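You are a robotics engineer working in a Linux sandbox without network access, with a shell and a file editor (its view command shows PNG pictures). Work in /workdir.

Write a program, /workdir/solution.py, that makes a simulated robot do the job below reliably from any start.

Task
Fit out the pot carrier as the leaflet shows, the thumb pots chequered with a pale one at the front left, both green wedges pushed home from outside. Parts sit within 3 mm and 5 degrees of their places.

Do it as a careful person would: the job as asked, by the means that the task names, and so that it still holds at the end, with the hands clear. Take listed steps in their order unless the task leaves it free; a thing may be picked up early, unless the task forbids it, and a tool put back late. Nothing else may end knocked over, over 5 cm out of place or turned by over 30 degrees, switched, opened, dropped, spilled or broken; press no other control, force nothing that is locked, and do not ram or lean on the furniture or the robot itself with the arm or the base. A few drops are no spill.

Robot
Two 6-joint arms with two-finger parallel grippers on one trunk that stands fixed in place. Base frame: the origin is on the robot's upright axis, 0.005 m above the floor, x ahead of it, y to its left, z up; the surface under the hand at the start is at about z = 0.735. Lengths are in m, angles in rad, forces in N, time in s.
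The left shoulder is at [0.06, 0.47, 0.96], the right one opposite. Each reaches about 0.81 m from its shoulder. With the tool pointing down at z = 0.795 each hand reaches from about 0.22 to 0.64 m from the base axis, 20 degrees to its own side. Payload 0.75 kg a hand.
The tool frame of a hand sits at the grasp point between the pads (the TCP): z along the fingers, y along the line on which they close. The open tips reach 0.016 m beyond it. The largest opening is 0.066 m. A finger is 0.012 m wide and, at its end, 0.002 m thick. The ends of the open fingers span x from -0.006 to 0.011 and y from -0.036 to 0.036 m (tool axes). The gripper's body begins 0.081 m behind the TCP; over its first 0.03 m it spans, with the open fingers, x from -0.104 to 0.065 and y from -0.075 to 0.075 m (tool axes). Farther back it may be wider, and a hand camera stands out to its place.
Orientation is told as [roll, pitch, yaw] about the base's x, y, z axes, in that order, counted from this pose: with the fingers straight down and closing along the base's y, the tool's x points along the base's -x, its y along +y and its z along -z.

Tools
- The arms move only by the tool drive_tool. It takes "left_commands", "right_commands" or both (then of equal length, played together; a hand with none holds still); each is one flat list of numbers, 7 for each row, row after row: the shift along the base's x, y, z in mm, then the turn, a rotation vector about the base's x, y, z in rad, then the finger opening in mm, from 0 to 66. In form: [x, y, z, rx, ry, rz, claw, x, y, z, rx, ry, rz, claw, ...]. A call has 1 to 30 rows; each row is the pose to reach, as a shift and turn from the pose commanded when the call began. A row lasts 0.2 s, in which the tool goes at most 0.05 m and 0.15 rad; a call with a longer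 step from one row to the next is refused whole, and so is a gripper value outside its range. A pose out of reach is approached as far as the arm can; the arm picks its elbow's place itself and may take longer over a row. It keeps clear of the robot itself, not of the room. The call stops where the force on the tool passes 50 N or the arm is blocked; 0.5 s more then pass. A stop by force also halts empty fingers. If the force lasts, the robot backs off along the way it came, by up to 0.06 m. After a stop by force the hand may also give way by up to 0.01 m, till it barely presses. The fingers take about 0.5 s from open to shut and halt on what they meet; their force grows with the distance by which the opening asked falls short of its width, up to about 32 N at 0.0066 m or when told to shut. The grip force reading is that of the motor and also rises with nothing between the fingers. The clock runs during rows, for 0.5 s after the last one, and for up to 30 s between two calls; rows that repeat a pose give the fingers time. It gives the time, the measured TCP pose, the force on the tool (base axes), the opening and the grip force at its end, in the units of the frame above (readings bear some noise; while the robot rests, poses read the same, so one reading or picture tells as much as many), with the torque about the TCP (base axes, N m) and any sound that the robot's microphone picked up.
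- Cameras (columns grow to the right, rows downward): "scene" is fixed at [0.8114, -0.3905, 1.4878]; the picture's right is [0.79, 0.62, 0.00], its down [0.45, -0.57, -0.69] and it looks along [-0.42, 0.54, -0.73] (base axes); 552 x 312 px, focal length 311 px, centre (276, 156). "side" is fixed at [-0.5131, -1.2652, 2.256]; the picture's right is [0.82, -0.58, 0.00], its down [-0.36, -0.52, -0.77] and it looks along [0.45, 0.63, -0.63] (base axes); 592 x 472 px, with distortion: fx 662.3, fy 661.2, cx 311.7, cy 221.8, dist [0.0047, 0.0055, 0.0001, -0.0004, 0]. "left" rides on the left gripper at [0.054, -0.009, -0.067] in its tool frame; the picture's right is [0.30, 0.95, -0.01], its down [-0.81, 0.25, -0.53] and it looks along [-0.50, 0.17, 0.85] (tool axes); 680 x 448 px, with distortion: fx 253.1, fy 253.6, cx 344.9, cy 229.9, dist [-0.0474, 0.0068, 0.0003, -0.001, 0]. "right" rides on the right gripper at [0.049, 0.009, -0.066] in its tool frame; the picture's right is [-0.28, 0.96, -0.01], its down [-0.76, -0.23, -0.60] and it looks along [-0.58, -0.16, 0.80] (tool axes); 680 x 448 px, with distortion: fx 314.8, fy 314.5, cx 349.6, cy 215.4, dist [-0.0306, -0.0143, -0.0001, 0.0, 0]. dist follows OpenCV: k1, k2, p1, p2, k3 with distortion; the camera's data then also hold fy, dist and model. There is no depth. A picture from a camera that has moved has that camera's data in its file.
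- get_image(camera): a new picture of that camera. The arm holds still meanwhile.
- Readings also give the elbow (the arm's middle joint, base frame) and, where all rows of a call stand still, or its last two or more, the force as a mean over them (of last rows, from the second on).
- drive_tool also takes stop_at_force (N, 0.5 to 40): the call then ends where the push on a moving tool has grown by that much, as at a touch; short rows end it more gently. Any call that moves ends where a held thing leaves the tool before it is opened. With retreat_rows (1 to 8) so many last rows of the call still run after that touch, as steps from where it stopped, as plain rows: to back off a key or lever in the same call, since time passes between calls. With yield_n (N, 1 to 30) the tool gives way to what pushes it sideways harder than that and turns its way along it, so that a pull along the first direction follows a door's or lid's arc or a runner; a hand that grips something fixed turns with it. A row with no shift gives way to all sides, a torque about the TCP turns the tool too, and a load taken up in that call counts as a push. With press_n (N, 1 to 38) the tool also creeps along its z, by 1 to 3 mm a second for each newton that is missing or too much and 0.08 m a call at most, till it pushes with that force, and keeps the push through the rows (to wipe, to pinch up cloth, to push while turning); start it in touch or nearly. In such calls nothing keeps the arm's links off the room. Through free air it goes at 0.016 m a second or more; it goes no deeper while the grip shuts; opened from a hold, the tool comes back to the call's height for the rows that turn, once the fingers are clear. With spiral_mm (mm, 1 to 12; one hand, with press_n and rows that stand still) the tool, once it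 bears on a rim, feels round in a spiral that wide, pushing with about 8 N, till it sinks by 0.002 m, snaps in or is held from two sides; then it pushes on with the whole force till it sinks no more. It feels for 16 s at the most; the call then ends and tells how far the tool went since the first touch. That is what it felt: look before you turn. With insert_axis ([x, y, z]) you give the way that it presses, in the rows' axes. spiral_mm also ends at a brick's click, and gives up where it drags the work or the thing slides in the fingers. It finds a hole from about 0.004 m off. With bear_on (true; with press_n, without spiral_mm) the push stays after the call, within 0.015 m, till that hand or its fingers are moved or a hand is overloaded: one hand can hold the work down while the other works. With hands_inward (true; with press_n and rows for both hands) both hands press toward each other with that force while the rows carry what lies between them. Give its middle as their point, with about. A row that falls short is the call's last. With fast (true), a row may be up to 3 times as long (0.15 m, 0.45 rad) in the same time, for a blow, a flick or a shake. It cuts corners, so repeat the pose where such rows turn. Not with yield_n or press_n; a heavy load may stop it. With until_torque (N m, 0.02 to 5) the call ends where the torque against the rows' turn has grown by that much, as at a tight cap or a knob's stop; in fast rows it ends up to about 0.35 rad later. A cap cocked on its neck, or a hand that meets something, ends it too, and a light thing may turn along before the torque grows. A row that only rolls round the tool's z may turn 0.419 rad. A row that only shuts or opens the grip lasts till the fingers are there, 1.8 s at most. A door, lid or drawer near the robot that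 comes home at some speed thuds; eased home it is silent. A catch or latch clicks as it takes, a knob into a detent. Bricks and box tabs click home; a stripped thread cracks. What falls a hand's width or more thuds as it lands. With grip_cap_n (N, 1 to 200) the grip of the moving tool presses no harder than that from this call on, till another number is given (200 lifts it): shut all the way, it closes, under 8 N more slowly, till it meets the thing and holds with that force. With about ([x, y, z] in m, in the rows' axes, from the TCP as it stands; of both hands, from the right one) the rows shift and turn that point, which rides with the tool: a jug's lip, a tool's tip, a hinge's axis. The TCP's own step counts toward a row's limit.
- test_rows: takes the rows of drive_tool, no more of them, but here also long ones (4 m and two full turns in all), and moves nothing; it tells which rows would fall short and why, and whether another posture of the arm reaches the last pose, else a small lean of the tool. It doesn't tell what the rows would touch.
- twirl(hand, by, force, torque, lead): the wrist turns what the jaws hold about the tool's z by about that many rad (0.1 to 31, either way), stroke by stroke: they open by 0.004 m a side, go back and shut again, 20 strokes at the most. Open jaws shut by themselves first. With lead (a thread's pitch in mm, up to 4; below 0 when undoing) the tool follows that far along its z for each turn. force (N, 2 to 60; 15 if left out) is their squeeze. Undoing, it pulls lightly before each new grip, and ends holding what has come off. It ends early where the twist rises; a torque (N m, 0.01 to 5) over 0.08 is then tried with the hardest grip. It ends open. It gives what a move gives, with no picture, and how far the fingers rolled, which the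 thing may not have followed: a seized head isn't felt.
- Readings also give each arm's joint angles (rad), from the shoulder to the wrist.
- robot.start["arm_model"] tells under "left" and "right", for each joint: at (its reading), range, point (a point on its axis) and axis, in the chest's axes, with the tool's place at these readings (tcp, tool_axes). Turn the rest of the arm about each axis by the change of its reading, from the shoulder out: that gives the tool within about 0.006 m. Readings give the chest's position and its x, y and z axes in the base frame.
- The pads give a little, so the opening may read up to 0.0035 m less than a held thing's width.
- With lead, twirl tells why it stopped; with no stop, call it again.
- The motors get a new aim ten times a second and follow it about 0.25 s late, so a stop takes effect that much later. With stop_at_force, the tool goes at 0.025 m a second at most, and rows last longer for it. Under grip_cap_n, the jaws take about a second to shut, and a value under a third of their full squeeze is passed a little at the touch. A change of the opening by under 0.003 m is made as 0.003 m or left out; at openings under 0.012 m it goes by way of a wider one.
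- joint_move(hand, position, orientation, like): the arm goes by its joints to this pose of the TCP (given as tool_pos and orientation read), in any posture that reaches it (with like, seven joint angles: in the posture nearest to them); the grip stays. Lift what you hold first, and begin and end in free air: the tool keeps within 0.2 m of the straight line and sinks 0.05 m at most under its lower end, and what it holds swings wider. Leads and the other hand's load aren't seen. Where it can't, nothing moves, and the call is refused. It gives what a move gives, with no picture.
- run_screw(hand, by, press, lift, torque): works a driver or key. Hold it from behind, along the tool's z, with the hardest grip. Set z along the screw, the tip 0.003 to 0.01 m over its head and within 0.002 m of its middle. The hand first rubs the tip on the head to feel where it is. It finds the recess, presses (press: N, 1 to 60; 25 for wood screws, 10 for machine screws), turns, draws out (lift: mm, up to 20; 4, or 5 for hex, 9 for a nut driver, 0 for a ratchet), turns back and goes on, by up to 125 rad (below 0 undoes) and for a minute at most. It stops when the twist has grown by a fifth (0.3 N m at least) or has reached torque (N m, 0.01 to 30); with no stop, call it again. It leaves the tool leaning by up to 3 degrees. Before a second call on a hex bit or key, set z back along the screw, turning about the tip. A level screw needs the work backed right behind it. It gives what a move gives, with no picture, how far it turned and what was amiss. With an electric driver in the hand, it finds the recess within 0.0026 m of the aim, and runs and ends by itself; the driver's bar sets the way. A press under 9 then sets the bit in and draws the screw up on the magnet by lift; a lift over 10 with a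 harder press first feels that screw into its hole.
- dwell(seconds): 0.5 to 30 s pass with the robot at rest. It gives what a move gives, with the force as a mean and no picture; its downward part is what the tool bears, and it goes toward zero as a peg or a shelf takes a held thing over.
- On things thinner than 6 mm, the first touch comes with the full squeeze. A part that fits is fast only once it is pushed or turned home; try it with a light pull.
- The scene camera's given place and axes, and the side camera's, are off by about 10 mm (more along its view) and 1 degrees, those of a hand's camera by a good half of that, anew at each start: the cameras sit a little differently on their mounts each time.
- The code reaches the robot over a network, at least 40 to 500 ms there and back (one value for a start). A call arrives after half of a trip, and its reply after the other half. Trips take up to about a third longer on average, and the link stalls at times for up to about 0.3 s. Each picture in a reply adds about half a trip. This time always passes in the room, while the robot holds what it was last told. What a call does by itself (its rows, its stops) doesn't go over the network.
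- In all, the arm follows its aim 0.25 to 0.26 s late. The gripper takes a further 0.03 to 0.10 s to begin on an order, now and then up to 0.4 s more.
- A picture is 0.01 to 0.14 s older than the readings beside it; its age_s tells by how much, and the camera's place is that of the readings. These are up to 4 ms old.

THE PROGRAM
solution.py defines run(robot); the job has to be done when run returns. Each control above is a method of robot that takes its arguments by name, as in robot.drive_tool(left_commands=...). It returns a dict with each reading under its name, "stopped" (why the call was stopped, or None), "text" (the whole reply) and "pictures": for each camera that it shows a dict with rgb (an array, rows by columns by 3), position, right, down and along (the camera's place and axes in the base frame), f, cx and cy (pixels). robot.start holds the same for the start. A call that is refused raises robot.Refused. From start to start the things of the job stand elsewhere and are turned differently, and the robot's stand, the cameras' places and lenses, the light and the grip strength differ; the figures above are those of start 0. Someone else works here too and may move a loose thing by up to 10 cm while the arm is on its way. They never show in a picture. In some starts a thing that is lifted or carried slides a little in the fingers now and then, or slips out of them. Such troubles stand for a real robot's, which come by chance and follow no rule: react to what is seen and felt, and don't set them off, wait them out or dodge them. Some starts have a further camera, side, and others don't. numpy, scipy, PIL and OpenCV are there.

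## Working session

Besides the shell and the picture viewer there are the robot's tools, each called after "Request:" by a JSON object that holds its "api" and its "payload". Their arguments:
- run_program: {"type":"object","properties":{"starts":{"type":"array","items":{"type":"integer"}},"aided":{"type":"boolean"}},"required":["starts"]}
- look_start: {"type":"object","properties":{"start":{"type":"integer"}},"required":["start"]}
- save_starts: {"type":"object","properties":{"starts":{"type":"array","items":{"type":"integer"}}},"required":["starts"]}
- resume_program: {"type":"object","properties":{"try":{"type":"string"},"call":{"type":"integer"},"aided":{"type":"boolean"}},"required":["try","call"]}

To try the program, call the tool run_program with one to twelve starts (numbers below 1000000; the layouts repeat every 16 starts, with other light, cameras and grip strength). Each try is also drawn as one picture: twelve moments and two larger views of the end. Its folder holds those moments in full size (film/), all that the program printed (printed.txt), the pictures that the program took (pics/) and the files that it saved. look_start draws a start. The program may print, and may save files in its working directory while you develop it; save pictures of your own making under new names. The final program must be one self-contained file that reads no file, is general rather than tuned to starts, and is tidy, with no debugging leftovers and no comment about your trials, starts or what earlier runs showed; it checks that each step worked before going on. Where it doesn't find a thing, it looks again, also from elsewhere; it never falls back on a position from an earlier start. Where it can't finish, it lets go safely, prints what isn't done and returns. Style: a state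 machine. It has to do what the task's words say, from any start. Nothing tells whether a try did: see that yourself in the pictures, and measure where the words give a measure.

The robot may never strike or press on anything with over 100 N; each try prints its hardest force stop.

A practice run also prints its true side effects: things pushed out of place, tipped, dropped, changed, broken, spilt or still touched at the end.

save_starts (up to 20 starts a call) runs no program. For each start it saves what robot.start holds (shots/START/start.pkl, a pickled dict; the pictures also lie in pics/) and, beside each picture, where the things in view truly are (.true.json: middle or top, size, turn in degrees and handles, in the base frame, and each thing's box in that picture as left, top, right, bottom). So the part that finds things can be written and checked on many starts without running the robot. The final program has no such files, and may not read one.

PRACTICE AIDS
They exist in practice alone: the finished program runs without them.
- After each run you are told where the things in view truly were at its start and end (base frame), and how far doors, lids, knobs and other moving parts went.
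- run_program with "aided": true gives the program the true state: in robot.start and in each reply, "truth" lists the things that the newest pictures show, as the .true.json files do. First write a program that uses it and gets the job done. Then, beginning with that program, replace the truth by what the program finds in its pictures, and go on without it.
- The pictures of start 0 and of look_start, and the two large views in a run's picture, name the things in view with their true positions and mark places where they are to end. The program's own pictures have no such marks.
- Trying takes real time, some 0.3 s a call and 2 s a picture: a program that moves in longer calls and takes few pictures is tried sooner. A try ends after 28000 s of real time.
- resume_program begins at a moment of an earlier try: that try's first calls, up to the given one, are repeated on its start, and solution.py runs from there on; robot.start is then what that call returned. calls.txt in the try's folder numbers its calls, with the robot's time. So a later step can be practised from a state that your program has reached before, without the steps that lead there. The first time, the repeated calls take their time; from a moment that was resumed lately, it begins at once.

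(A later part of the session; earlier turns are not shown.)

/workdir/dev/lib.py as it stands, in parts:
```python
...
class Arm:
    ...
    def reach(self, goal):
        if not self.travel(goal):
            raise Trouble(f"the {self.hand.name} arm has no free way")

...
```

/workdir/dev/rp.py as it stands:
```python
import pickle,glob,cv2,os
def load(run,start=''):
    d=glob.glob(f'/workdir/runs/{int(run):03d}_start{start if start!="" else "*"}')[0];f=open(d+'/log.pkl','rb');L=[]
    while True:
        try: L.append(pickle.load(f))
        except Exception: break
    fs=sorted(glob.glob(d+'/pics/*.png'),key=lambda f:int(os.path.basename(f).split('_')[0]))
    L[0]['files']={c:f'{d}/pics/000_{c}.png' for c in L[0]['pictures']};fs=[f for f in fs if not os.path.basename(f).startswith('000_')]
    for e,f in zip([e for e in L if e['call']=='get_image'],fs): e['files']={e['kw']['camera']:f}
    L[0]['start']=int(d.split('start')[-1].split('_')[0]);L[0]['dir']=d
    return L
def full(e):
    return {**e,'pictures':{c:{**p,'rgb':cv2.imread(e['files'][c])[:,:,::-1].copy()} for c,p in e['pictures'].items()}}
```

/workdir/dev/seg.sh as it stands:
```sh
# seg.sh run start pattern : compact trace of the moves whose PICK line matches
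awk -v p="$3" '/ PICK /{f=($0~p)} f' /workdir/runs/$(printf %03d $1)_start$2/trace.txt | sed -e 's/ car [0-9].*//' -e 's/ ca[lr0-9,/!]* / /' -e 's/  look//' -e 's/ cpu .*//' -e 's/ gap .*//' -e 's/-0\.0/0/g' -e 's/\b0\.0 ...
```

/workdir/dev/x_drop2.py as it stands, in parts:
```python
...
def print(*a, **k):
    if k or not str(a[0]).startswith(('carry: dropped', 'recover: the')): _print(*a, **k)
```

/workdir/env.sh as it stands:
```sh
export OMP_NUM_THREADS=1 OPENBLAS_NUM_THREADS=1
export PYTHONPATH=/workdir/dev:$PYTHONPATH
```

Request:
{"api": "run_program", "payload": {"starts": [129,132,137,139,130,134], "aided": true}}

```text
start 129: the program ran to its end; ended at 2584 s after 1353 calls; force stops 2, the hardest at 50 N; side effects: carrier spine is still touched; carrier spine was dropped, not set down; picture: runs/032_start129/film.png
truly, at the start (base frame, m): pot carrier middle [0.541, 0.16, 0.811], turned -91.0 degrees; long divider middle [0.547, 0.396, 0.755], turned -5.0 degrees; black sign middle [0.389, 0.477, 0.767], turned -95.0 degrees; short divider middle [0.674, 0.356, 0.751], turned -8.0 degrees; short divider middle [0.759, 0.445, 0.751], turned 170.0 degrees; short divider middle [0.645, 0.495, 0.751], turned -77.0 degrees; pale thumb pot middle [0.542, -0.193, 0.769], turned -88.0 degrees; dark thumb pot middle [0.338, -0.078, 0.769], turned -103.0 degrees; dark thumb pot middle [0.472, -0.163, 0.769], turned -90.0 degrees; pale thumb pot middle [0.476, -0.069, 0.769], turned -109.0 degrees; pale thumb pot middle [0.528, -0.017, 0.769], turned -1.0 degrees; dark thumb pot middle [0.393, 0.001, 0.769], turned 68.0 degrees; dark thumb pot middle [0.591, -0.088, 0.769], turned -96.0 degrees; pale thumb pot middle [0.641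, -0.002, 0.769], turned -86.0 degrees; carrier handle middle [0.429, 0.205, 0.742], turned -92.0 degrees; locking wedge middle [0.516, 0.352, 0.741], turned -83.0 degrees
truly, at the end (base frame, m): pot carrier middle [0.541, 0.16, 0.811], turned -91.0 degrees; long divider middle [0.097, -0.022, 0.144], turned -102.0 degrees; black sign middle [0.341, 0.535, 0.739], turned -79.0 degrees; short divider middle [0.367, -0.239, 0.74], turned -99.0 degrees; short divider middle [0.759, 0.445, 0.751], turned 170.0 degrees; short divider middle [0.635, 0.477, 0.742], turned -70.0 degrees; pale thumb pot middle [0.576, 0.189, 0.777], turned -91.0 degrees; dark thumb pot middle [0.381, -0.083, 0.769], turned -147.0 degrees; dark thumb pot middle [0.471, -0.166, 0.769], turned -92.0 degrees; pale thumb pot middle [0.517, 0.249, 0.777], turned -91.0 degrees; pale thumb pot middle [0.528, -0.017, 0.769], turned -1.0 degrees; dark thumb pot middle [0.393, 0.001, 0.769], turned 68.0 degrees; dark thumb pot middle [0.591, -0.088, 0.769], turned -96.0 degrees; pale thumb pot middle [0.641, -0.002, 0.769], turned -86.0 degrees; carrier handle middle [0.429, 0.205, 0.742], turned -92.0 degrees; locking wedge middle [0.523, 0.351, 0.741], turned -83.0 degrees
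lift: the right arm has no free way
approach: the long divider is no longer where it was
approach: the long divider is no longer where it was
search: the left arm was stopped on its way
approach: the long divider is no longer where it was
skip long divider
grip: the fingers don't get round the short divider
grip: the fingers don't get round the short divider
grip: the fingers don't get round the short divider
grip: the fingers don't get round the short divider
approach: the short divider is no longer where it was
approach: the left arm was stopped on its way
grip: the fingers don't get round the short divider
grip: the fingers don't get round the short divider
grip: the fingers don't get round the short divider
grip: the fingers don't get round the short divider
skip middle short divider
grip: the fingers don't get round the short divider
grip: the fingers don't get round the short divider
grip: the fingers don't get round the short divider
approach: the left arm was stopped on its way
grip: the short divider has moved
grip: the fingers don't get round the short divider
grip: the short divider has moved
grip: the fingers don't get round the short divider
carry: the arm doesn't bring the short divider to its place
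carry: the arm doesn't bring the short divider to its place
carry: the arm doesn't bring the short divider to its place
carry: the arm doesn't bring the short divider to its place
set_down: the right arm was stopped
skip left short divider
grip: the sign has moved
grip: the sign has moved
grip: the sign has moved
grip: the sign has moved
There is no way left to fit the sign.
skip sign
grip: the pot has moved
The pot carrier is fitted out.
calls 1353 wall 3105 robot 2597 cpu 456

start 132: the program ran to its end; ended at 1234 s after 686 calls; force stops 0; side effects: none; picture: runs/032_start132/film.png
truly, at the start (base frame, m): pot carrier middle [0.551, 0.155, 0.814], turned -109.0 degrees; long divider middle [0.582, 0.557, 0.754], turned 178.0 degrees; black sign middle [0.372, 0.46, 0.77], turned -94.0 degrees; short divider middle [0.53, 0.319, 0.754], turned -156.0 degrees; short divider middle [0.622, 0.376, 0.756], turned -3.0 degrees; short divider middle [0.429, 0.521, 0.754], turned 129.0 degrees; pale thumb pot middle [0.612, -0.134, 0.772], turned -80.0 degrees; dark thumb pot middle [0.444, -0.182, 0.772], turned -90.0 degrees; dark thumb pot middle [0.521, -0.076, 0.772], turned -106.0 degrees; pale thumb pot middle [0.461, -0.022, 0.772], turned -70.0 degrees; pale thumb pot middle [0.517, -0.155, 0.772], turned -108.0 degrees; dark thumb pot middle [0.369, -0.021, 0.772], turned -93.0 degrees; dark thumb pot middle [0.438, -0.112, 0.772], turned -77.0 degrees; pale thumb pot middle [0.62, -0.016, 0.772], turned -99.0 degrees; carrier handle middle [0.423, 0.201, 0.745], turned -100.0 degrees; locking wedge middle [0.359, 0.216, 0.744], turned 68.0 degrees
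truly, at the end (base frame, m): pot carrier middle [0.55, 0.154, 0.814], turned -109.0 degrees; long divider middle [0.554, 0.153, 0.762], turned 71.0 degrees; black sign middle [0.402, 0.285, 0.742], turned 83.0 degrees; short divider middle [0.574, 0.208, 0.762], turned -19.0 degrees; short divider middle [0.622, 0.376, 0.756], turned -3.0 degrees; short divider middle [0.554, 0.152, 0.762], turned 161.0 degrees; pale thumb pot middle [0.593, 0.172, 0.78], turned -109.0 degrees; dark thumb pot middle [0.444, -0.182, 0.772], turned -90.0 degrees; dark thumb pot middle [0.517, -0.071, 0.773], turned -130.0 degrees; pale thumb pot middle [0.555, 0.246, 0.78], turned 71.0 degrees; pale thumb pot middle [0.498, -0.118, 0.772], turned -71.0 degrees; dark thumb pot middle [0.369, -0.021, 0.772], turned -93.0 degrees; dark thumb pot middle [0.437, -0.111, 0.772], turned -79.0 degrees; pale thumb pot middle [0.62, -0.016, 0.772], turned -99.0 degrees; carrier handle middle [0.441, 0.202, 0.745], turned -106.0 degrees; locking wedge middle [0.359, 0.216, 0.744], turned 68.0 degrees
grip: the short divider has moved
grip: the sign has moved
There is no way left to fit the sign.
skip sign
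grip: the fingers don't get round the pot
The pot carrier is fitted out.
calls 686 wall 1228 robot 888 cpu 275

start 137: the program ran to its end; ended at 1141 s after 624 calls; force stops 0; side effects: none; picture: runs/032_start137/film.png
truly, at the start (base frame, m): pot carrier middle [0.506, 0.103, 0.815], turned -89.0 degrees; long divider middle [0.646, 0.45, 0.756], turned 76.0 degrees; black sign middle [0.346, 0.428, 0.772], turned -95.0 degrees; short divider middle [0.612, 0.252, 0.756], turned -77.0 degrees; short divider middle [0.442, 0.471, 0.756], turned -112.0 degrees; short divider middle [0.524, 0.422, 0.756], turned 94.0 degrees; pale thumb pot middle [0.343, -0.118, 0.774], turned -105.0 degrees; dark thumb pot middle [0.641, -0.016, 0.774], turned -103.0 degrees; dark thumb pot middle [0.414, -0.083, 0.774], turned -118.0 degrees; pale thumb pot middle [0.402, -0.174, 0.774], turned 76.0 degrees; pale thumb pot middle [0.523, -0.07, 0.774], turned 43.0 degrees; dark thumb pot middle [0.51, -0.147, 0.774], turned -85.0 degrees; dark thumb pot middle [0.312, 0.011, 0.774], turned -149.0 degrees; pale thumb pot middle [0.631, -0.136, 0.774], turned -109.0 degrees; carrier handle middle [0.405, 0.149, 0.748], turned 88.0 degrees; locking wedge middle [0.347, 0.279, 0.746], turned 111.0 degrees
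truly, at the end (base frame, m): pot carrier middle [0.502, 0.105, 0.815], turned -89.0 degrees; long divider middle [0.506, 0.105, 0.763], turned -89.0 degrees; black sign middle [0.441, 0.104, 0.775], turned 91.0 degrees; short divider middle [0.505, 0.162, 0.763], turned 1.0 degrees; short divider middle [0.507, 0.105, 0.763], turned -179.0 degrees; short divider middle [0.271, -0.083, 0.746], turned -115.0 degrees; pale thumb pot middle [0.477, 0.191, 0.781], turned 91.0 degrees; dark thumb pot middle [0.641, -0.016, 0.774], turned -103.0 degrees; dark thumb pot middle [0.414, -0.083, 0.774], turned -118.0 degrees; pale thumb pot middle [0.534, 0.135, 0.781], turned 90.0 degrees; pale thumb pot middle [0.523, -0.07, 0.774], turned 43.0 degrees; dark thumb pot middle [0.51, -0.147, 0.774], turned -85.0 degrees; dark thumb pot middle [0.309, 0.015, 0.774], turned -157.0 degrees; pale thumb pot middle [0.631, -0.136, 0.774], turned -109.0 degrees; carrier handle middle [0.405, 0.149, 0.748], turned 88.0 degrees; locking wedge middle [0.347, 0.279, 0.746], turned 111.0 degrees
The pot carrier is fitted out.
calls 624 wall 1021 robot 843 cpu 125

start 139: the program ran to its end; ended at 1472 s after 822 calls; force stops 0; side effects: none; picture: runs/032_start139/film.png
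truly, at the start (base frame, m): pot carrier middle [0.474, 0.259, 0.828], turned -79.0 degrees; long divider middle [0.416, 0.452, 0.768], turned 6.0 degrees; black sign middle [0.245, 0.502, 0.781], turned -84.0 degrees; short divider middle [0.411, 0.497, 0.768], turned 6.0 degrees; short divider middle [0.578, 0.322, 0.764], turned 104.0 degrees; short divider middle [0.336, 0.616, 0.764], turned -4.0 degrees; pale thumb pot middle [0.544, 0.064, 0.784], turned -27.0 degrees; dark thumb pot middle [0.574, -0.083, 0.784], turned -61.0 degrees; dark thumb pot middle [0.304, -0.049, 0.784], turned -99.0 degrees; pale thumb pot middle [0.424, -0.129, 0.784], turned 177.0 degrees; pale thumb pot middle [0.471, 0.058, 0.784], turned -67.0 degrees; dark thumb pot middle [0.289, 0.102, 0.784], turned -88.0 degrees; dark thumb pot middle [0.39, -0.006, 0.784], turned -63.0 degrees; pale thumb pot middle [0.465, -0.032, 0.784], turned 68.0 degrees; carrier handle middle [0.352, 0.249, 0.755], turned -87.0 degrees; locking wedge middle [0.288, 0.216, 0.754], turned -165.0 degrees
truly, at the end (base frame, m): pot carrier middle [0.463, 0.275, 0.828], turned -82.0 degrees; long divider middle [0.468, 0.275, 0.772], turned 98.0 degrees; black sign middle [0.399, 0.265, 0.785], turned 98.0 degrees; short divider middle [0.459, 0.337, 0.772], turned -172.0 degrees; short divider middle [0.468, 0.275, 0.772], turned -172.0 degrees; short divider middle [0.297, 0.618, 0.753], turned 7.0 degrees; pale thumb pot middle [0.424, 0.363, 0.792], turned -82.0 degrees; dark thumb pot middle [0.574, -0.083, 0.784], turned -61.0 degrees; dark thumb pot middle [0.302, -0.07, 0.784], turned -87.0 degrees; pale thumb pot middle [0.424, -0.129, 0.784], turned 177.0 degrees; pale thumb pot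 middle [0.495, 0.31, 0.792], turned -82.0 degrees; dark thumb pot middle [0.289, 0.102, 0.784], turned -88.0 degrees; dark thumb pot middle [0.39, -0.006, 0.784], turned -63.0 degrees; pale thumb pot middle [0.517, -0.181, 0.784], turned -23.0 degrees; carrier handle middle [0.352, 0.249, 0.755], turned -87.0 degrees; locking wedge middle [0.288, 0.216, 0.754], turned -165.0 degrees
grip: the pot has moved
The pot carrier is fitted out.
calls 822 wall 1391 robot 1089 cpu 244

start 130: the program ran to its end; ended at 1472 s after 796 calls; force stops 0; side effects: carrier sign on the floor; picture: runs/032_start130/film.png
truly, at the start (base frame, m): pot carrier middle [0.471, 0.221, 0.825], turned -118.0 degrees; long divider middle [0.45, 0.425, 0.767], turned -7.0 degrees; black sign middle [0.294, 0.512, 0.78], turned -97.0 degrees; short divider middle [0.393, 0.476, 0.766], turned 176.0 degrees; short divider middle [0.615, 0.488, 0.763], turned -145.0 degrees; short divider middle [0.381, 0.587, 0.763], turned 114.0 degrees; pale thumb pot middle [0.554, -0.124, 0.782], turned -104.0 degrees; dark thumb pot middle [0.244, -0.094, 0.782], turned -140.0 degrees; dark thumb pot middle [0.347, -0.032, 0.782], turned -96.0 degrees; pale thumb pot middle [0.327, -0.11, 0.782], turned 168.0 degrees; pale thumb pot middle [0.409, -0.037, 0.782], turned -98.0 degrees; dark thumb pot middle [0.351, 0.036, 0.782], turned -110.0 degrees; dark thumb pot middle [0.246, 0.006, 0.782], turned -74.0 degrees; pale thumb pot middle [0.517, 0.051, 0.782], turned -83.0 degrees; carrier handle middle [0.325, 0.226, 0.754], turned -99.0 degrees; locking wedge middle [0.267, 0.285, 0.753], turned -94.0 degrees
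truly, at the end (base frame, m): pot carrier middle [0.471, 0.22, 0.825], turned -118.0 degrees; long divider middle [0.474, 0.217, 0.771], turned -118.0 degrees; short divider middle [0.474, 0.217, 0.771], turned 152.0 degrees; short divider middle [0.643, 0.469, 0.752], turned -148.0 degrees; short divider middle [0.504, 0.271, 0.771], turned 151.0 degrees; pale thumb pot middle [0.555, -0.125, 0.782], turned -105.0 degrees; dark thumb pot middle [0.244, -0.094, 0.782], turned -140.0 degrees; dark thumb pot middle [0.347, -0.032, 0.782], turned -95.0 degrees; pale thumb pot middle [0.516, 0.23, 0.79], turned 61.0 degrees; pale thumb pot middle [0.492, 0.311, 0.79], turned 62.0 degrees; dark thumb pot middle [0.351, 0.036, 0.782], turned -110.0 degrees; dark thumb pot middle [0.246, 0.006, 0.782], turned -74.0 degrees; pale thumb pot middle [0.517, 0.051, 0.782], turned -83.0 degrees; carrier handle middle [0.326, 0.226, 0.754], turned -99.0 degrees; locking wedge middle [0.267, 0.285, 0.753], turned -94.0 degrees; locking wedge middle [0.242, 0.171, 0.753], turned 82.0 degrees
grip: the short divider has moved
approach: the short divider is no longer where it was
grip: the fingers don't get round the sign
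grip: the sign has moved
grip: the sign has moved
skip sign
The pot carrier is fitted out.
calls 796 wall 1441 robot 1047 cpu 321

start 134: the program ran to its end; ended at 1873 s after 877 calls; force stops 0; side effects: carrier sign on the floor; carrier sign was dropped, not set down; picture: runs/032_start134/film.png
truly, at the start (base frame, m): pot carrier middle [0.563, 0.171, 0.82], turned -71.0 degrees; long divider middle [0.517, 0.353, 0.764], turned 0.0 degrees; black sign middle [0.352, 0.421, 0.776], turned -90.0 degrees; short divider middle [0.517, 0.398, 0.764], turned 0.0 degrees; short divider middle [0.517, 0.443, 0.764], turned 0.0 degrees; short divider middle [0.663, 0.475, 0.76], turned 110.0 degrees; pale thumb pot middle [0.508, -0.21, 0.778], turned -94.0 degrees; dark thumb pot middle [0.365, -0.069, 0.778], turned -102.0 degrees; dark thumb pot middle [0.54, -0.054, 0.778], turned -141.0 degrees; pale thumb pot middle [0.367, -0.157, 0.778], turned -85.0 degrees; pale thumb pot middle [0.432, -0.173, 0.778], turned -71.0 degrees; dark thumb pot middle [0.633, -0.025, 0.778], turned 88.0 degrees; dark thumb pot middle [0.623, -0.209, 0.778], turned -76.0 degrees; pale thumb pot middle [0.453, -0.073, 0.778], turned -86.0 degrees; carrier handle middle [0.402, 0.157, 0.751], turned -98.0 degrees; locking wedge middle [0.33, 0.149, 0.749], turned -118.0 degrees
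truly, at the end (base frame, m): pot carrier middle [0.566, 0.163, 0.82], turned -70.0 degrees; long divider middle [0.571, 0.165, 0.767], turned -70.0 degrees; black sign middle [0.181, 0.01, 0.007], turned 94.0 degrees; short divider middle [0.55, 0.22, 0.767], turned 20.0 degrees; short divider middle [0.571, 0.164, 0.767], turned 20.0 degrees; short divider middle [0.663, 0.475, 0.76], turned 110.0 degrees; pale thumb pot middle [0.508, -0.21, 0.778], turned -94.0 degrees; dark thumb pot middle [0.365, -0.069, 0.778], turned -102.0 degrees; dark thumb pot middle [0.555, -0.042, 0.778], turned -171.0 degrees; pale thumb pot middle [0.336, -0.226, 0.778], turned -83.0 degrees; pale thumb pot middle [0.588, 0.203, 0.786], turned -70.0 degrees; dark thumb pot middle [0.633, -0.025, 0.778], turned 88.0 degrees; dark thumb pot middle [0.623, -0.209, 0.778], turned -76.0 degrees; pale thumb pot middle [0.512, 0.238, 0.786], turned 111.0 degrees; carrier handle middle [0.404, 0.156, 0.751], turned -98.0 degrees; locking wedge middle [0.33, 0.149, 0.749], turned -118.0 degrees
grip: the short divider has moved
grip: the short divider has moved
hand_over: the left arm was stopped on its way
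There is no way left to fit the sign.
skip sign
grip: the pot has moved
The pot carrier is fitted out.
calls 877 wall 1540 robot 1301 cpu 200
```

```bash
cd /workdir; for s in 130 132 134 137 139; do echo "== $s"; grep -E "NOTE slide|NOTE fallen" runs/032_start$s/trace.txt | grep -A1 "NOTE slide" | grep -v '^--' | sed -e 's/NOTE //' -e 's/ divider//' -e 's/  */ /g' | paste - - ; done
```

```text
== 130
51 slide long [0.429 0.373 0.758] by [59. 10.]	62 fallen long [0.493 0.379 0.751]
609 slide pot [ 0.505 -0.086 0.767] by [-56. -21.]	620 fallen pot [ 0.506 -0.085 0.767]
== 132
135 slide short [0.441 0.53 0.741] by [-0. 30.]	146 fallen short [0.442 0.554 0.741]
283 slide short [0.499 0.297 0.75 ] by [14. -5.]	294 fallen short [0.501 0.295 0.75 ]
558 slide pot [ 0.581 -0.102 0.758] by [ 0. -100.]	570 fallen sign [0.409 0.28 0.721]
== 134
60 slide long [0.487 0.37 0.764] by [13. 7.]	72 fallen long [0.503 0.373 0.763]
276 slide short [0.521 0.449 0.763] by [15. 26.]	287 fallen short [0.544 0.471 0.764]
565 slide sign [0.379 0.301 0.754] by [-30. -0.]	576 fallen sign [0.374 0.3 0.754]
706 slide pot [ 0.478 -0.05 0.764] by [-28. -10.]	717 fallen pot [ 0.478 -0.051 0.763]
== 137
123 slide short [0.529 0.464 0.758] by [100. -0.]	134 fallen short [0.558 0.462 0.758]
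331 slide sign [0.385 0.506 0.743] by [ 15. -26.]	342 fallen sign [0.403 0.492 0.744]
461 slide pot [ 0.333 -0.028 0.758] by [ -0. -30.]	472 fallen pot [ 0.334 -0.057 0.759]
== 139
51 slide long [0.403 0.42 0.764] by [-10. 11.]	62 fallen long [0.401 0.425 0.765]
203 slide short [0.393 0.512 0.768] by [-13. 8.]	214 fallen short [0.385 0.516 0.768]
417 slide sign [0.304 0.595 0.756] by [ -0. -30.]	428 fallen sign [0.304 0.589 0.753]
```

```bash
cd /workdir/dev && . ../env.sh && cat > slides.py <<'E'
import rp,sys,numpy as np,glob
np.set_printoptions(precision=0,suppress=True)
for d in sorted(glob.glob('/workdir/runs/%03d_start*'%int(sys.argv[1]))):
    s=d.split('start')[-1];E={e['n']:e for e in rp.load(sys.argv[1],s)}
    for l in open(d+'/trace.txt'):
        if 'NOTE slide' in l:
            n=int(l.split()[0]);h=[k for k in E[n+1]['kw'] if 'commands' in k][0][:-9];P=[np.array(E[n+k][h+'_tool_pos'])*1000 for k in range(3)]
            print(s,n,l.split()[3],l.split('by')[1].strip(),'down %.1f'%(P[0]-P[1])[2],'fz %.0f'%E[n+1][h+'_wrist_force'][2],'went',P[2]-P[1],'f',np.array(E[n+2][h+'_wrist_force']),(E[n+2]['stopped'] or '')[:25])
E
python3 slides.py 32
```

```text
129 61 long [ 94. -34.] down 2.9 fz 12 went [ 96. -32.  -5.] f [-10.   1.   7.] 
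129 1173 pot [ 39. -46.] down 6.7 fz 2 went [ 35. -37.   0.] f [-4. -1.  3.] 
130 51 long [59. 10.] down 3.0 fz 19 went [60.  6. -2.] f [-2.  0. 10.] 
130 609 pot [-56. -21.] down 5.3 fz 5 went [-56. -19.  -2.] f [ 5.  4. -2.] 
132 135 short [-0. 30.] down 5.5 fz 9 went [ 2. 24.  0.] f [-2. -2.  6.] 
132 283 short [14. -5.] down 5.0 fz 3 went [14. -5. -1.] f [-5.  2.  8.] 
132 558 pot [   0. -100.] down 8.3 fz 2 went [  2. -98.   0.] f [ 6.  2. -2.] 
134 60 long [13.  7.] down 5.4 fz 6 went [15.  4.  1.] f [-4. -2. 12.] 
134 276 short [15. 26.] down 2.4 fz 12 went [21. 23.  0.] f [-5. -1. 11.] 
134 565 sign [-30.  -0.] down 1.7 fz 22 went [-30.  -1.  -4.] f [ 2. -2. -2.] 
134 706 pot [-28. -10.] down 6.1 fz 2 went [-26.  -8.  -1.] f [ 5.  7. -1.] 
137 123 short [100.  -0.] down 5.1 fz 4 went [ 98.  -2. -11.] f [-7. -0.  2.] 
137 331 sign [ 15. -26.] down 3.3 fz 18 went [ 16. -14.   0.] f [-7.  5. 18.] 
137 461 pot [ -0. -30.] down 7.8 fz 1 went [  0. -29.  -3.] f [ 4.  5. -2.] 
139 51 long [-10.  11.] down 4.0 fz 19 went [-4.  8.  1.] f [ 4. -2.  8.] 
139 203 short [-13.   8.] down 4.3 fz 16 went [-9.  5.  0.] f [ 5. -1.  5.] 
139 417 sign [ -0. -30.] down 1.5 fz 31 went [  0. -28.  -3.] f [2. 2. 4.] 
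```

```bash
cd /workdir/dev && . ../env.sh && bash seg.sh 32 129 "PICK long" | awk '/TROUBLE the right/{f=1} {b[NR]=$0} f&&!p{p=NR} END{for(i=p-4;i<p+12;i++)print b[i]}' | cut -c1-110; echo; bash seg.sh 32 132 "PICK sign" | awk '/NOTE fallen/{f=1} f' | grep -v "CHOOSE\|SEARCH\|RECOVER" | head -24 | cut -c1-100; echo;  bash seg.sh 32 129 "PICK sign" | awk '/NOTE fallen sign/{f=1} f' | grep -v "CHOOSE\|SEARCH\|RECOVER\|fallen [ls][oh]" | head -16 | cut -c1-100
```

```text
118  l lol77/420,r80/290 tool[9.2 -.2 -23.4 | -.1 .1 .4]
121  l lol74/420,r75/290 tool[-2.4 -2.3 1.5 | .6 -.1 .2]
124  l lol73/420,r77/290 tool[1.2 2.2 -2.2 | -.4 -.2 -.2]
125 LIFT
127 TROUBLE the right arm has no free way
127 RECOVER
128 TROUBLE the right arm has no free way
128 RECOVER
128 TROUBLE the right arm has no free way
128 RECOVER
128 TROUBLE the right arm has no free way
128 RECOVER
128 TROUBLE the right arm has no free way
128 RECOVER
133 CHOOSE
133 SEARCH

404 NOTE fallen sign [.4   .282 .745]
404 PICK sign -> table left at [.395 .255 .746] x -7 tilt 90 slack 0 open 0
406    moved si [  1.7 -11.8  -.1] [-.1 -.8 -6.6]
406  l si82/230 tool[-5.8 -3.7 -176.7 | -1.1 7.7 -.9]
406 PICK sign -> table left at [.421 .204 .739] x -150 tilt 0 slack 0 open 58
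408  l ha97/243 tool[-1.2 .9 -171.7 | -.4 .6 .1]
409 GRIP
410  l ha94/365 tool[.2 .6 -32.1 | -.2 .4 0]
412  l ha92/391 tool[2.5 -1.3 1.1 | -.6 .2 -.2]
414  l ha94/394 tool[2.7 -3.1 1.6 | 0 .3 -.4]
416  l ha93/392 tool[2.3 -2.0 1.2 | 0 .2 -.2]
418  l ha92/380 tool[-.4 .4 -.3 | .3 .2 .4]
419 TOW
421  l ha91/362 [-1.0 .5 -.2 | -.3 .1 .4]
427    moved si [ .7 -3.8  .8] [-.4  2.6 -8.9]
427  l ha88/420 [-.8 .5 0 | -.2 .1 .4]
427 PICK sign -> sign left at [.398 .255 .73 ] x -21 tilt 90 slack 0 open 66
429    moved si [-2.6  .5  . ] [  .9  -.2 -12.4]
429  l si82/188 tool[-44.7 -8.5 -169.0 | -.4 12.8 -.5]
429 PICK sign -> sign left at [.4   .254 .732] x -21 tilt 90 slack 0 open 66
431  l si83/189 tool[-17.8 -9.5 -175.2 | -.2 .9 -.1]
432 GRIP
433    moved si [1.7 2.6 .3] [-3.1 -1.5 -2.6]
433  l si69/274 tool[-6.6 .5 -32.3 | 3.3 2.4 .7]

1089 NOTE fallen sign [.641 .447 .749]
1089 PICK sign -> table left at [.645 .419 .753] x 7 tilt 90 slack 0 open 0
1091    moved si [-10.1  10.1  -5.1] [ 5.4  5.6 20.6]
1091  l si85/164 tool[34.2 -11.2 -150.5 | -1.3 -20.7 7.4]
1091 PICK sign -> table left at [.658 .418 .758] x 7 tilt 90 slack 0 open 0
1093    moved si [-3.2  .9 -1.4] [.  2.8 3.7]
1093  l si83/137 tool[7.2 -14.4 -145.6 | 3.6 -8.2 2.0]
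1094 GRIP
1095    moved si [.6 1.2 .7] [ 1.3 -3.7 -3. ]
1095  l si68/216 tool[.2 -3.1 -27.4 | -3.2 2.2 -1.5]
1097    moved si [ 2.9 -.8  1.3] [-1.4 -2.9 -.8]
1097  l si70/228 tool[-5.5 -1.0 -26.0 | -1.5 .3 -3.1]
1099  l si!46/221 tool[-.7 -1.5 -24.8 | .1 -.1 .1]
1099 TROUBLE the sign has moved
1100 PICK sign -> table left at [.658 .42  .759] x -7 tilt 90 slack 0 open 0
1102    moved si [-5.  -.1 -2.1] [1.5 4.9 5.8]
```

```bash
cd /workdir/dev && . ../env.sh && python3 ov.py 32 132 406,429,433,433p 2 4 sign && cp ../v/a.png /tmp/a1.png && python3 ov.py 32 129 1091,1093,1099,1099p 2 4 sign && cp ../v/a.png /tmp/a2.png && bash seg.sh 32 130 "PICK sign" | awk '/NOTE fallen sign/{f=1} f' | grep "PICK\|TROUBLE\|NOTE" | head -14 | cut -c1-90; N=$(grep "TROUBLE.* sign" ../runs/032_start130/trace.txt | sed -n '2,4p' | cut -d' ' -f1 | paste -sd,); python3 ov.py 32 130 $N,${N##*,}p 1.2 4 sign; python3 -c "
import cv2,numpy as np
cv2.imwrite('/workdir/v/a.png',np.vstack([cv2.imread(f) for f in ('/tmp/a1.png','/tmp/a2.png','/workdir/v/a.png')]))"
```

```text
(no output)
```

View /workdir/v/a.png

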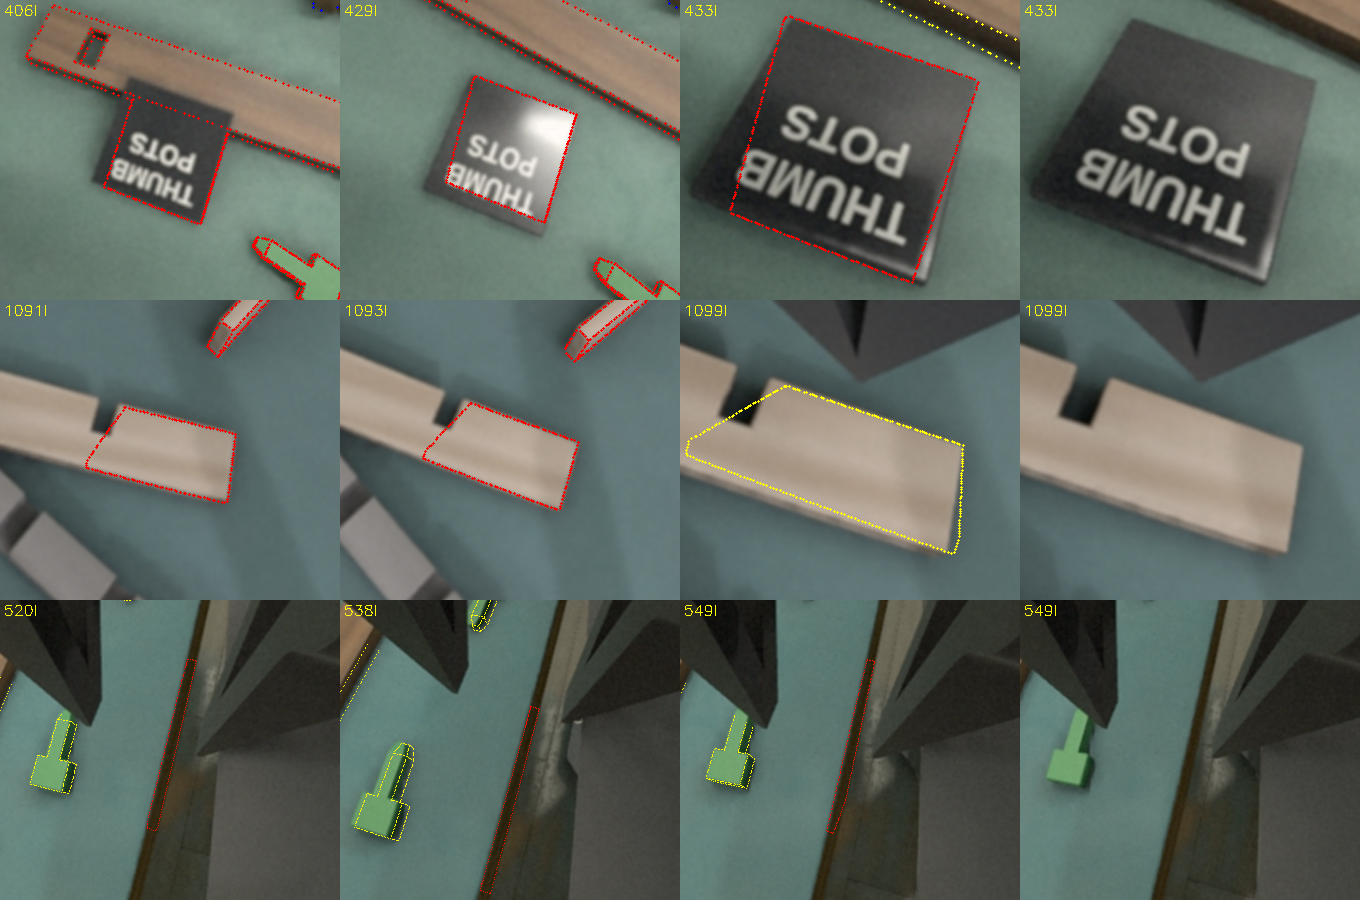

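```bash
cd /workdir/dev && . ../env.sh; grep -E "PICK|TROUBLE|NOTE [dfs]|HAND_OVER" ../runs/032_start129/trace.txt | grep -v "fallen long" | awk '/PICK middle/{f=1} f' | sed -e 's/ cpu.*//' -e 's/short divider/sd/g' -e 's/  */ /g' | head -32 | cut -c1-88
```

```text
350 PICK middle sd -> table left at [0.678 0.341 0.739] x 15 tilt 90 slack 0 open 0
401 TROUBLE the fingers don't get round the sd
401 PICK middle sd -> table left at [0.678 0.341 0.739] x -15 tilt 90 slack 0 open 0
406 PICK middle sd -> table left at [0.676 0.344 0.745] x -15 tilt 90 slack 0 open 0
456 TROUBLE the fingers don't get round the sd
456 PICK middle sd -> table left at [0.676 0.344 0.745] x 15 tilt 90 slack 0 open 0
518 TROUBLE the fingers don't get round the sd
518 PICK middle sd -> table left at [0.676 0.344 0.745] x 35 tilt 90 slack 0 open 0
570 TROUBLE the fingers don't get round the sd
570 PICK middle sd -> table left at [0.675 0.344 0.745] x -15 tilt 90 slack 0 open 0
581 TROUBLE the sd is no longer where it was
621 PICK middle sd -> middle sd left at [0.653 0.489 0.736] x 0 tilt 20 slack 0 open 33
628 TROUBLE the left arm was stopped on its way
628 PICK middle sd -> middle sd left at [0.653 0.489 0.736] x 25 tilt 10 slack 0 open 33
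649 TROUBLE the fingers don't get round the sd
650 PICK middle sd -> middle sd left at [0.651 0.492 0.736] x -25 tilt 20 slack 0 open 3
671 TROUBLE the fingers don't get round the sd
672 PICK middle sd -> middle sd left at [0.65 0.492 0.737] x 0 tilt 10 slack 10 open 33
694 TROUBLE the fingers don't get round the sd
695 PICK middle sd -> middle sd left at [0.649 0.493 0.736] x -40 tilt 20 slack 0 open 3
716 TROUBLE the fingers don't get round the sd
717 NOTE skip middle sd
717 PICK left sd -> left sd left at [0.65 0.492 0.736] x -25 tilt 20 slack -10 open 33
739 TROUBLE the fingers don't get round the sd
740 PICK left sd -> left sd left at [0.765 0.441 0.737] x 25 tilt 30 slack 0 open 33
762 TROUBLE the fingers don't get round the sd
762 PICK left sd -> left sd left at [0.765 0.441 0.737] x 25 tilt 30 slack 0 open 33
814 TROUBLE the fingers don't get round the sd
814 PICK left sd -> left sd left at [0.65 0.491 0.736] x -25 tilt 20 slack 10 open 33
816 TROUBLE the left arm was stopped on its way
816 PICK left sd -> table left at [0.65 0.491 0.736] x 0 tilt 10 slack -10 open 33
834 NOTE drop sd [0.663 0.476 0.863]
```

```bash
cd /workdir/dev && . ../env.sh && python3 - <<'E'
import rp,numpy as np
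L=[e for e in rp.load(32,129) if e['call']=='drive_tool']
print([(e['n'],(e['stopped'] or 'oor')[:60]) for e in L if e['stopped'] or 'out of reach' in e['text']][:8])
k=0
for e in L:
    if 133<e['n']<400 and (e['stopped'] or 'out of reach' in e['text']) and k<2: k+=1;print(e['n'],e['text'][:420])
print([(e['n'],e['left_joint angles']) for e in L if e['n'] in (352,353,354,355,630,631,632)][:4])
E
awk '$1>=351 && $1<=385' ../runs/032_start129/trace.txt | cut -c1-90; grep -E "PICK|TROUBLE|NOTE [dfs]" ../runs/032_start129/trace.txt | awk '$1>130 && $1<350' | cut -c1-80 | head
```

```text
[(129, 'stopped in row 16 (left hand): the force on the tool passed '), (297, 'oor'), (309, 'stopped in row 24 (left hand): the arm was blocked; the comm'), (311, 'oor'), (313, 'oor'), (315, 'oor'), (317, 'oor'), (319, 'oor')]
297 time: 778.7
left_tool_pos: [0.2033, -0.1089, 0.982]
left_orientation: [0.002, -0.436, -0.14]
left_wrist_force: [-0.3, 4.1, -0.6]
left_ft_torque: [-0.11, 0.04, -0.04]
left_finger_gap: 0.066
left_finger_force: 0.1
left_joint angles: [1.466, 1.002, 0.0, 0.257, -0.429, 1.754, 1.218]
left_elbow: [0.09, 0.187, 1.0711]
left hand out of reach, approached as far as the arm can: row 3 (row 3: the arm is stretched; short by 0.0
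309 time: 823.9
left_tool_pos: [0.2525, -0.0139, 0.9945]
left_orientation: [0.181, -0.258, 0.443]
left_wrist_force: [1.7, -4.5, 2.9]
left_ft_torque: [-0.14, 0.0, -0.05]
left_finger_gap: 0.066
left_finger_force: 0.0
left_joint angles: [1.278, 1.044, 0.0, 0.098, -0.278, 2.204, 1.602]
left_elbow: [0.1441, 0.1929, 1.0598]
right_tool_pos: [0.3161, -0.4158, 1.0413]
right_orientation: [-0.007, -0.246, 0.051]
right_wrist_force: 
[(352, [1.278, 1.028, 0.0, 0.089, -0.291, 2.19, 1.599]), (354, [1.278, 1.033, 0.0, 0.079, -0.291, 2.196, 1.597]), (631, [-0.122, 1.185, 0.0, 0.148, 0.126, 1.911, -1.405])]
353   look l  tool[205.1 -465.8 -340.1 | -15.6 9.2 -34.3]
355   look l sh75/83 tool[205.4 -465.4 -340.4 | -15.6 9.1 -34.3]
356 GRIP cpu 151
357   look l  tool[203.5 -465.2 -345.0 | -15.1 9.0 -34.4]
362   look l  tool[198.5 -461.6 -350.6 | -14.6 9.1 -34.4]
367   look l  tool[192.8 -456.3 -348.6 | -14.8 9.1 -33.5]
372   look l  tool[187.6 -452.3 -346.8 | -14.9 9.3 -33.1]
377   look l  tool[183.0 -448.1 -345.1 | -15.2 9.2 -32.8]
382   look l  tool[177.6 -442.8 -343.2 | -15.5 9.2 -32.1]
144 NOTE fallen short divider [0.682 0.355 0.74 ]
152 NOTE fallen short divider [0.682 0.355 0.74 ]
152 PICK long divider -> table right at [ 0.482 -0.37   0.754] x -19 tilt 10 sla
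158 TROUBLE the long divider is no longer where it was
167 NOTE fallen short divider [0.682 0.355 0.74 ]
190 NOTE fallen short divider [0.682 0.355 0.74 ]
213 NOTE fallen short divider [0.682 0.355 0.74 ]
237 NOTE fallen short divider [0.682 0.355 0.739]
260 NOTE fallen short divider [0.682 0.355 0.739]
283 NOTE fallen short divider [0.682 0.355 0.739]
```

```bash
cd /workdir/dev && . ../env.sh; python3 - <<'E'
import rp,numpy as np,glob,re
for r in (26,30,32):
  o=''
  for d in sorted(glob.glob('/workdir/runs/%03d_start*'%r)):
    s=d.split('start')[-1];L=[e for e in rp.load(r,s) if e['call']=='drive_tool']
    o+=' %s:%d/%.2f'%(s,sum('out of reach' in e['text'] for e in L),min(e[h+'_joint angles'][3] for e in L for h in ('left','right')))
  print(o)
L=[e for e in rp.load(32,129) if e['call']=='drive_tool']
for e in L:
    if 293<=e['n']<=313: print(e['n'],[k[0] for k in e['kw']],e['left_joint angles'][1:4:2],e['left_tool_pos'],re.findall('out of reach.*',e['text'])[:1] and re.findall('out of reach.*',e['text'])[0][47:150])
E
sed -n '/^class Chain/,/def shapes/p' ../src/b_parts.py | grep -A12 "def drawn_in\|def strain" | cut -c1-110; grep -n "UPPER_BEND =" ../src/b_parts.py; grep -A4 "^def read_pose" ../src/*.py
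```

```text
 105:0/0.54 106:0/0.56 109:0/0.38 111:2/0.24 112:0/0.46 113:0/0.24 114:0/0.64 115:2/0.24
 116:0/0.45 117:0/0.47 118:0/0.49 119:0/0.49 120:0/0.53 121:1/0.23 122:0/0.43 125:0/0.69
 129:277/0.08 130:18/0.57 132:4/0.21 134:6/0.22 137:0/0.58 139:1/0.28
293 ['l'] [1.018, 0.349] [0.2037, -0.1037, 0.943] []
294 ['l'] [0.97, 0.654] [0.2017, -0.103, 0.8815] []
296 ['l'] [0.846, 0.716] [0.2027, -0.1032, 0.9359] []
297 ['l'] [1.002, 0.257] [0.2033, -0.1089, 0.982]  row 3 (row 3: the arm is stretched; short by 0.005 m and 0.0 rad)
298 ['r'] [1.019, 0.222] [0.2034, -0.1087, 0.9824] []
300 ['r'] [1.023, 0.213] [0.2034, -0.1087, 0.9825] []
301 ['r'] [1.023, 0.213] [0.2034, -0.1087, 0.9825] []
303 ['r'] [1.023, 0.213] [0.2034, -0.1087, 0.9825] []
305 ['r'] [1.023, 0.213] [0.2034, -0.1087, 0.9825] []
306 ['r'] [1.025, 0.213] [0.2033, -0.1087, 0.9825] []
308 ['r'] [1.025, 0.213] [0.2033, -0.1087, 0.9825] []
309 ['l'] [1.044, 0.098] [0.2525, -0.0139, 0.9945] []
310 ['r'] [1.044, 0.096] [0.252, -0.0134, 0.9948] []
311 ['l'] [1.047, 0.091] [0.2547, -0.0168, 0.9942]  row 2 (row 2: joint 3, 5 at its end (1 is at the shoulder); short by 0.012 m and 0.07 rad)
313 ['l'] [1.044, 0.096] [0.255, -0.0174, 0.994]  row 1 (row 1: joint 3, 5 at its end (1 is at the shoulder); short by 0.01 m and 0.052 rad)
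    def drawn_in(self, tool, most):
        return shifted(tool, -unit(self.to_wrist(tool)) * max(0, self.stretch(tool) - most))

    def within_reach(self, tool, most=FULL_STRETCH):
        """The pose, leaned outward and drawn in as far as is needed for the arm to get there."""
        axis = np.cross(tool[:3, 2], unit(self.to_wrist(tool)))
        lean = (self.stretch(tool) - most) / (WRIST_TO_TOOL * max(0.3, np.linalg.norm(axis)))
        tool = pose(tool[:3, 3], rot_exp(unit(axis) * np.clip(lean, 0, 0.2)) @ tool[:3, :3])
        return self.tool(np.clip(self.joints(self.drawn_in(tool, most)), self.low, self.high))

    def strain(self, tool, spare=0.0):
        """Zero for an easy pose, more for an awkward one, infinite for one out of reach."""
        stretch, q = self.stretch(tool), self.joints(tool)
        _, shoulder, _, roll, pitch, spin = q.T
        fine = ((stretch > 0.19) & (stretch < FULL_STRETCH - 0.004 + spare) & (pitch > 0.25)
                & (abs(roll) < 2) & ((q > self.low) & (q < self.high)).all(-1))
        excess = [(stretch - 0.55) / 0.04, (shoulder - 1.13) / 0.05, (abs(spin) - 1.7) / 1.2,
                  (0.8 - pitch) / 0.35 * np.sqrt(1 + 2 * abs(roll)), (pitch - 1.8) / 0.3]
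        return (np.maximum(excess, 0) ** 2).sum(0) + np.where(fine, 0, np.inf)

    def shapes(self, tool, gap):
129:UPPER_ARM, UPPER_BEND = np.hypot(0.3, 0.06), np.arctan2(0.06, 0.3)
../src/b_parts.py:def read_pose(reply, hand):
../src/b_parts.py-    turn = Rotation.from_euler("xyz", reply[hand + "_orientation"]).as_matrix()
../src/b_parts.py-    return pose(reply[hand + "_tool_pos"], turn @ DOWN)
../src/b_parts.py-
../src/b_parts.py-
```

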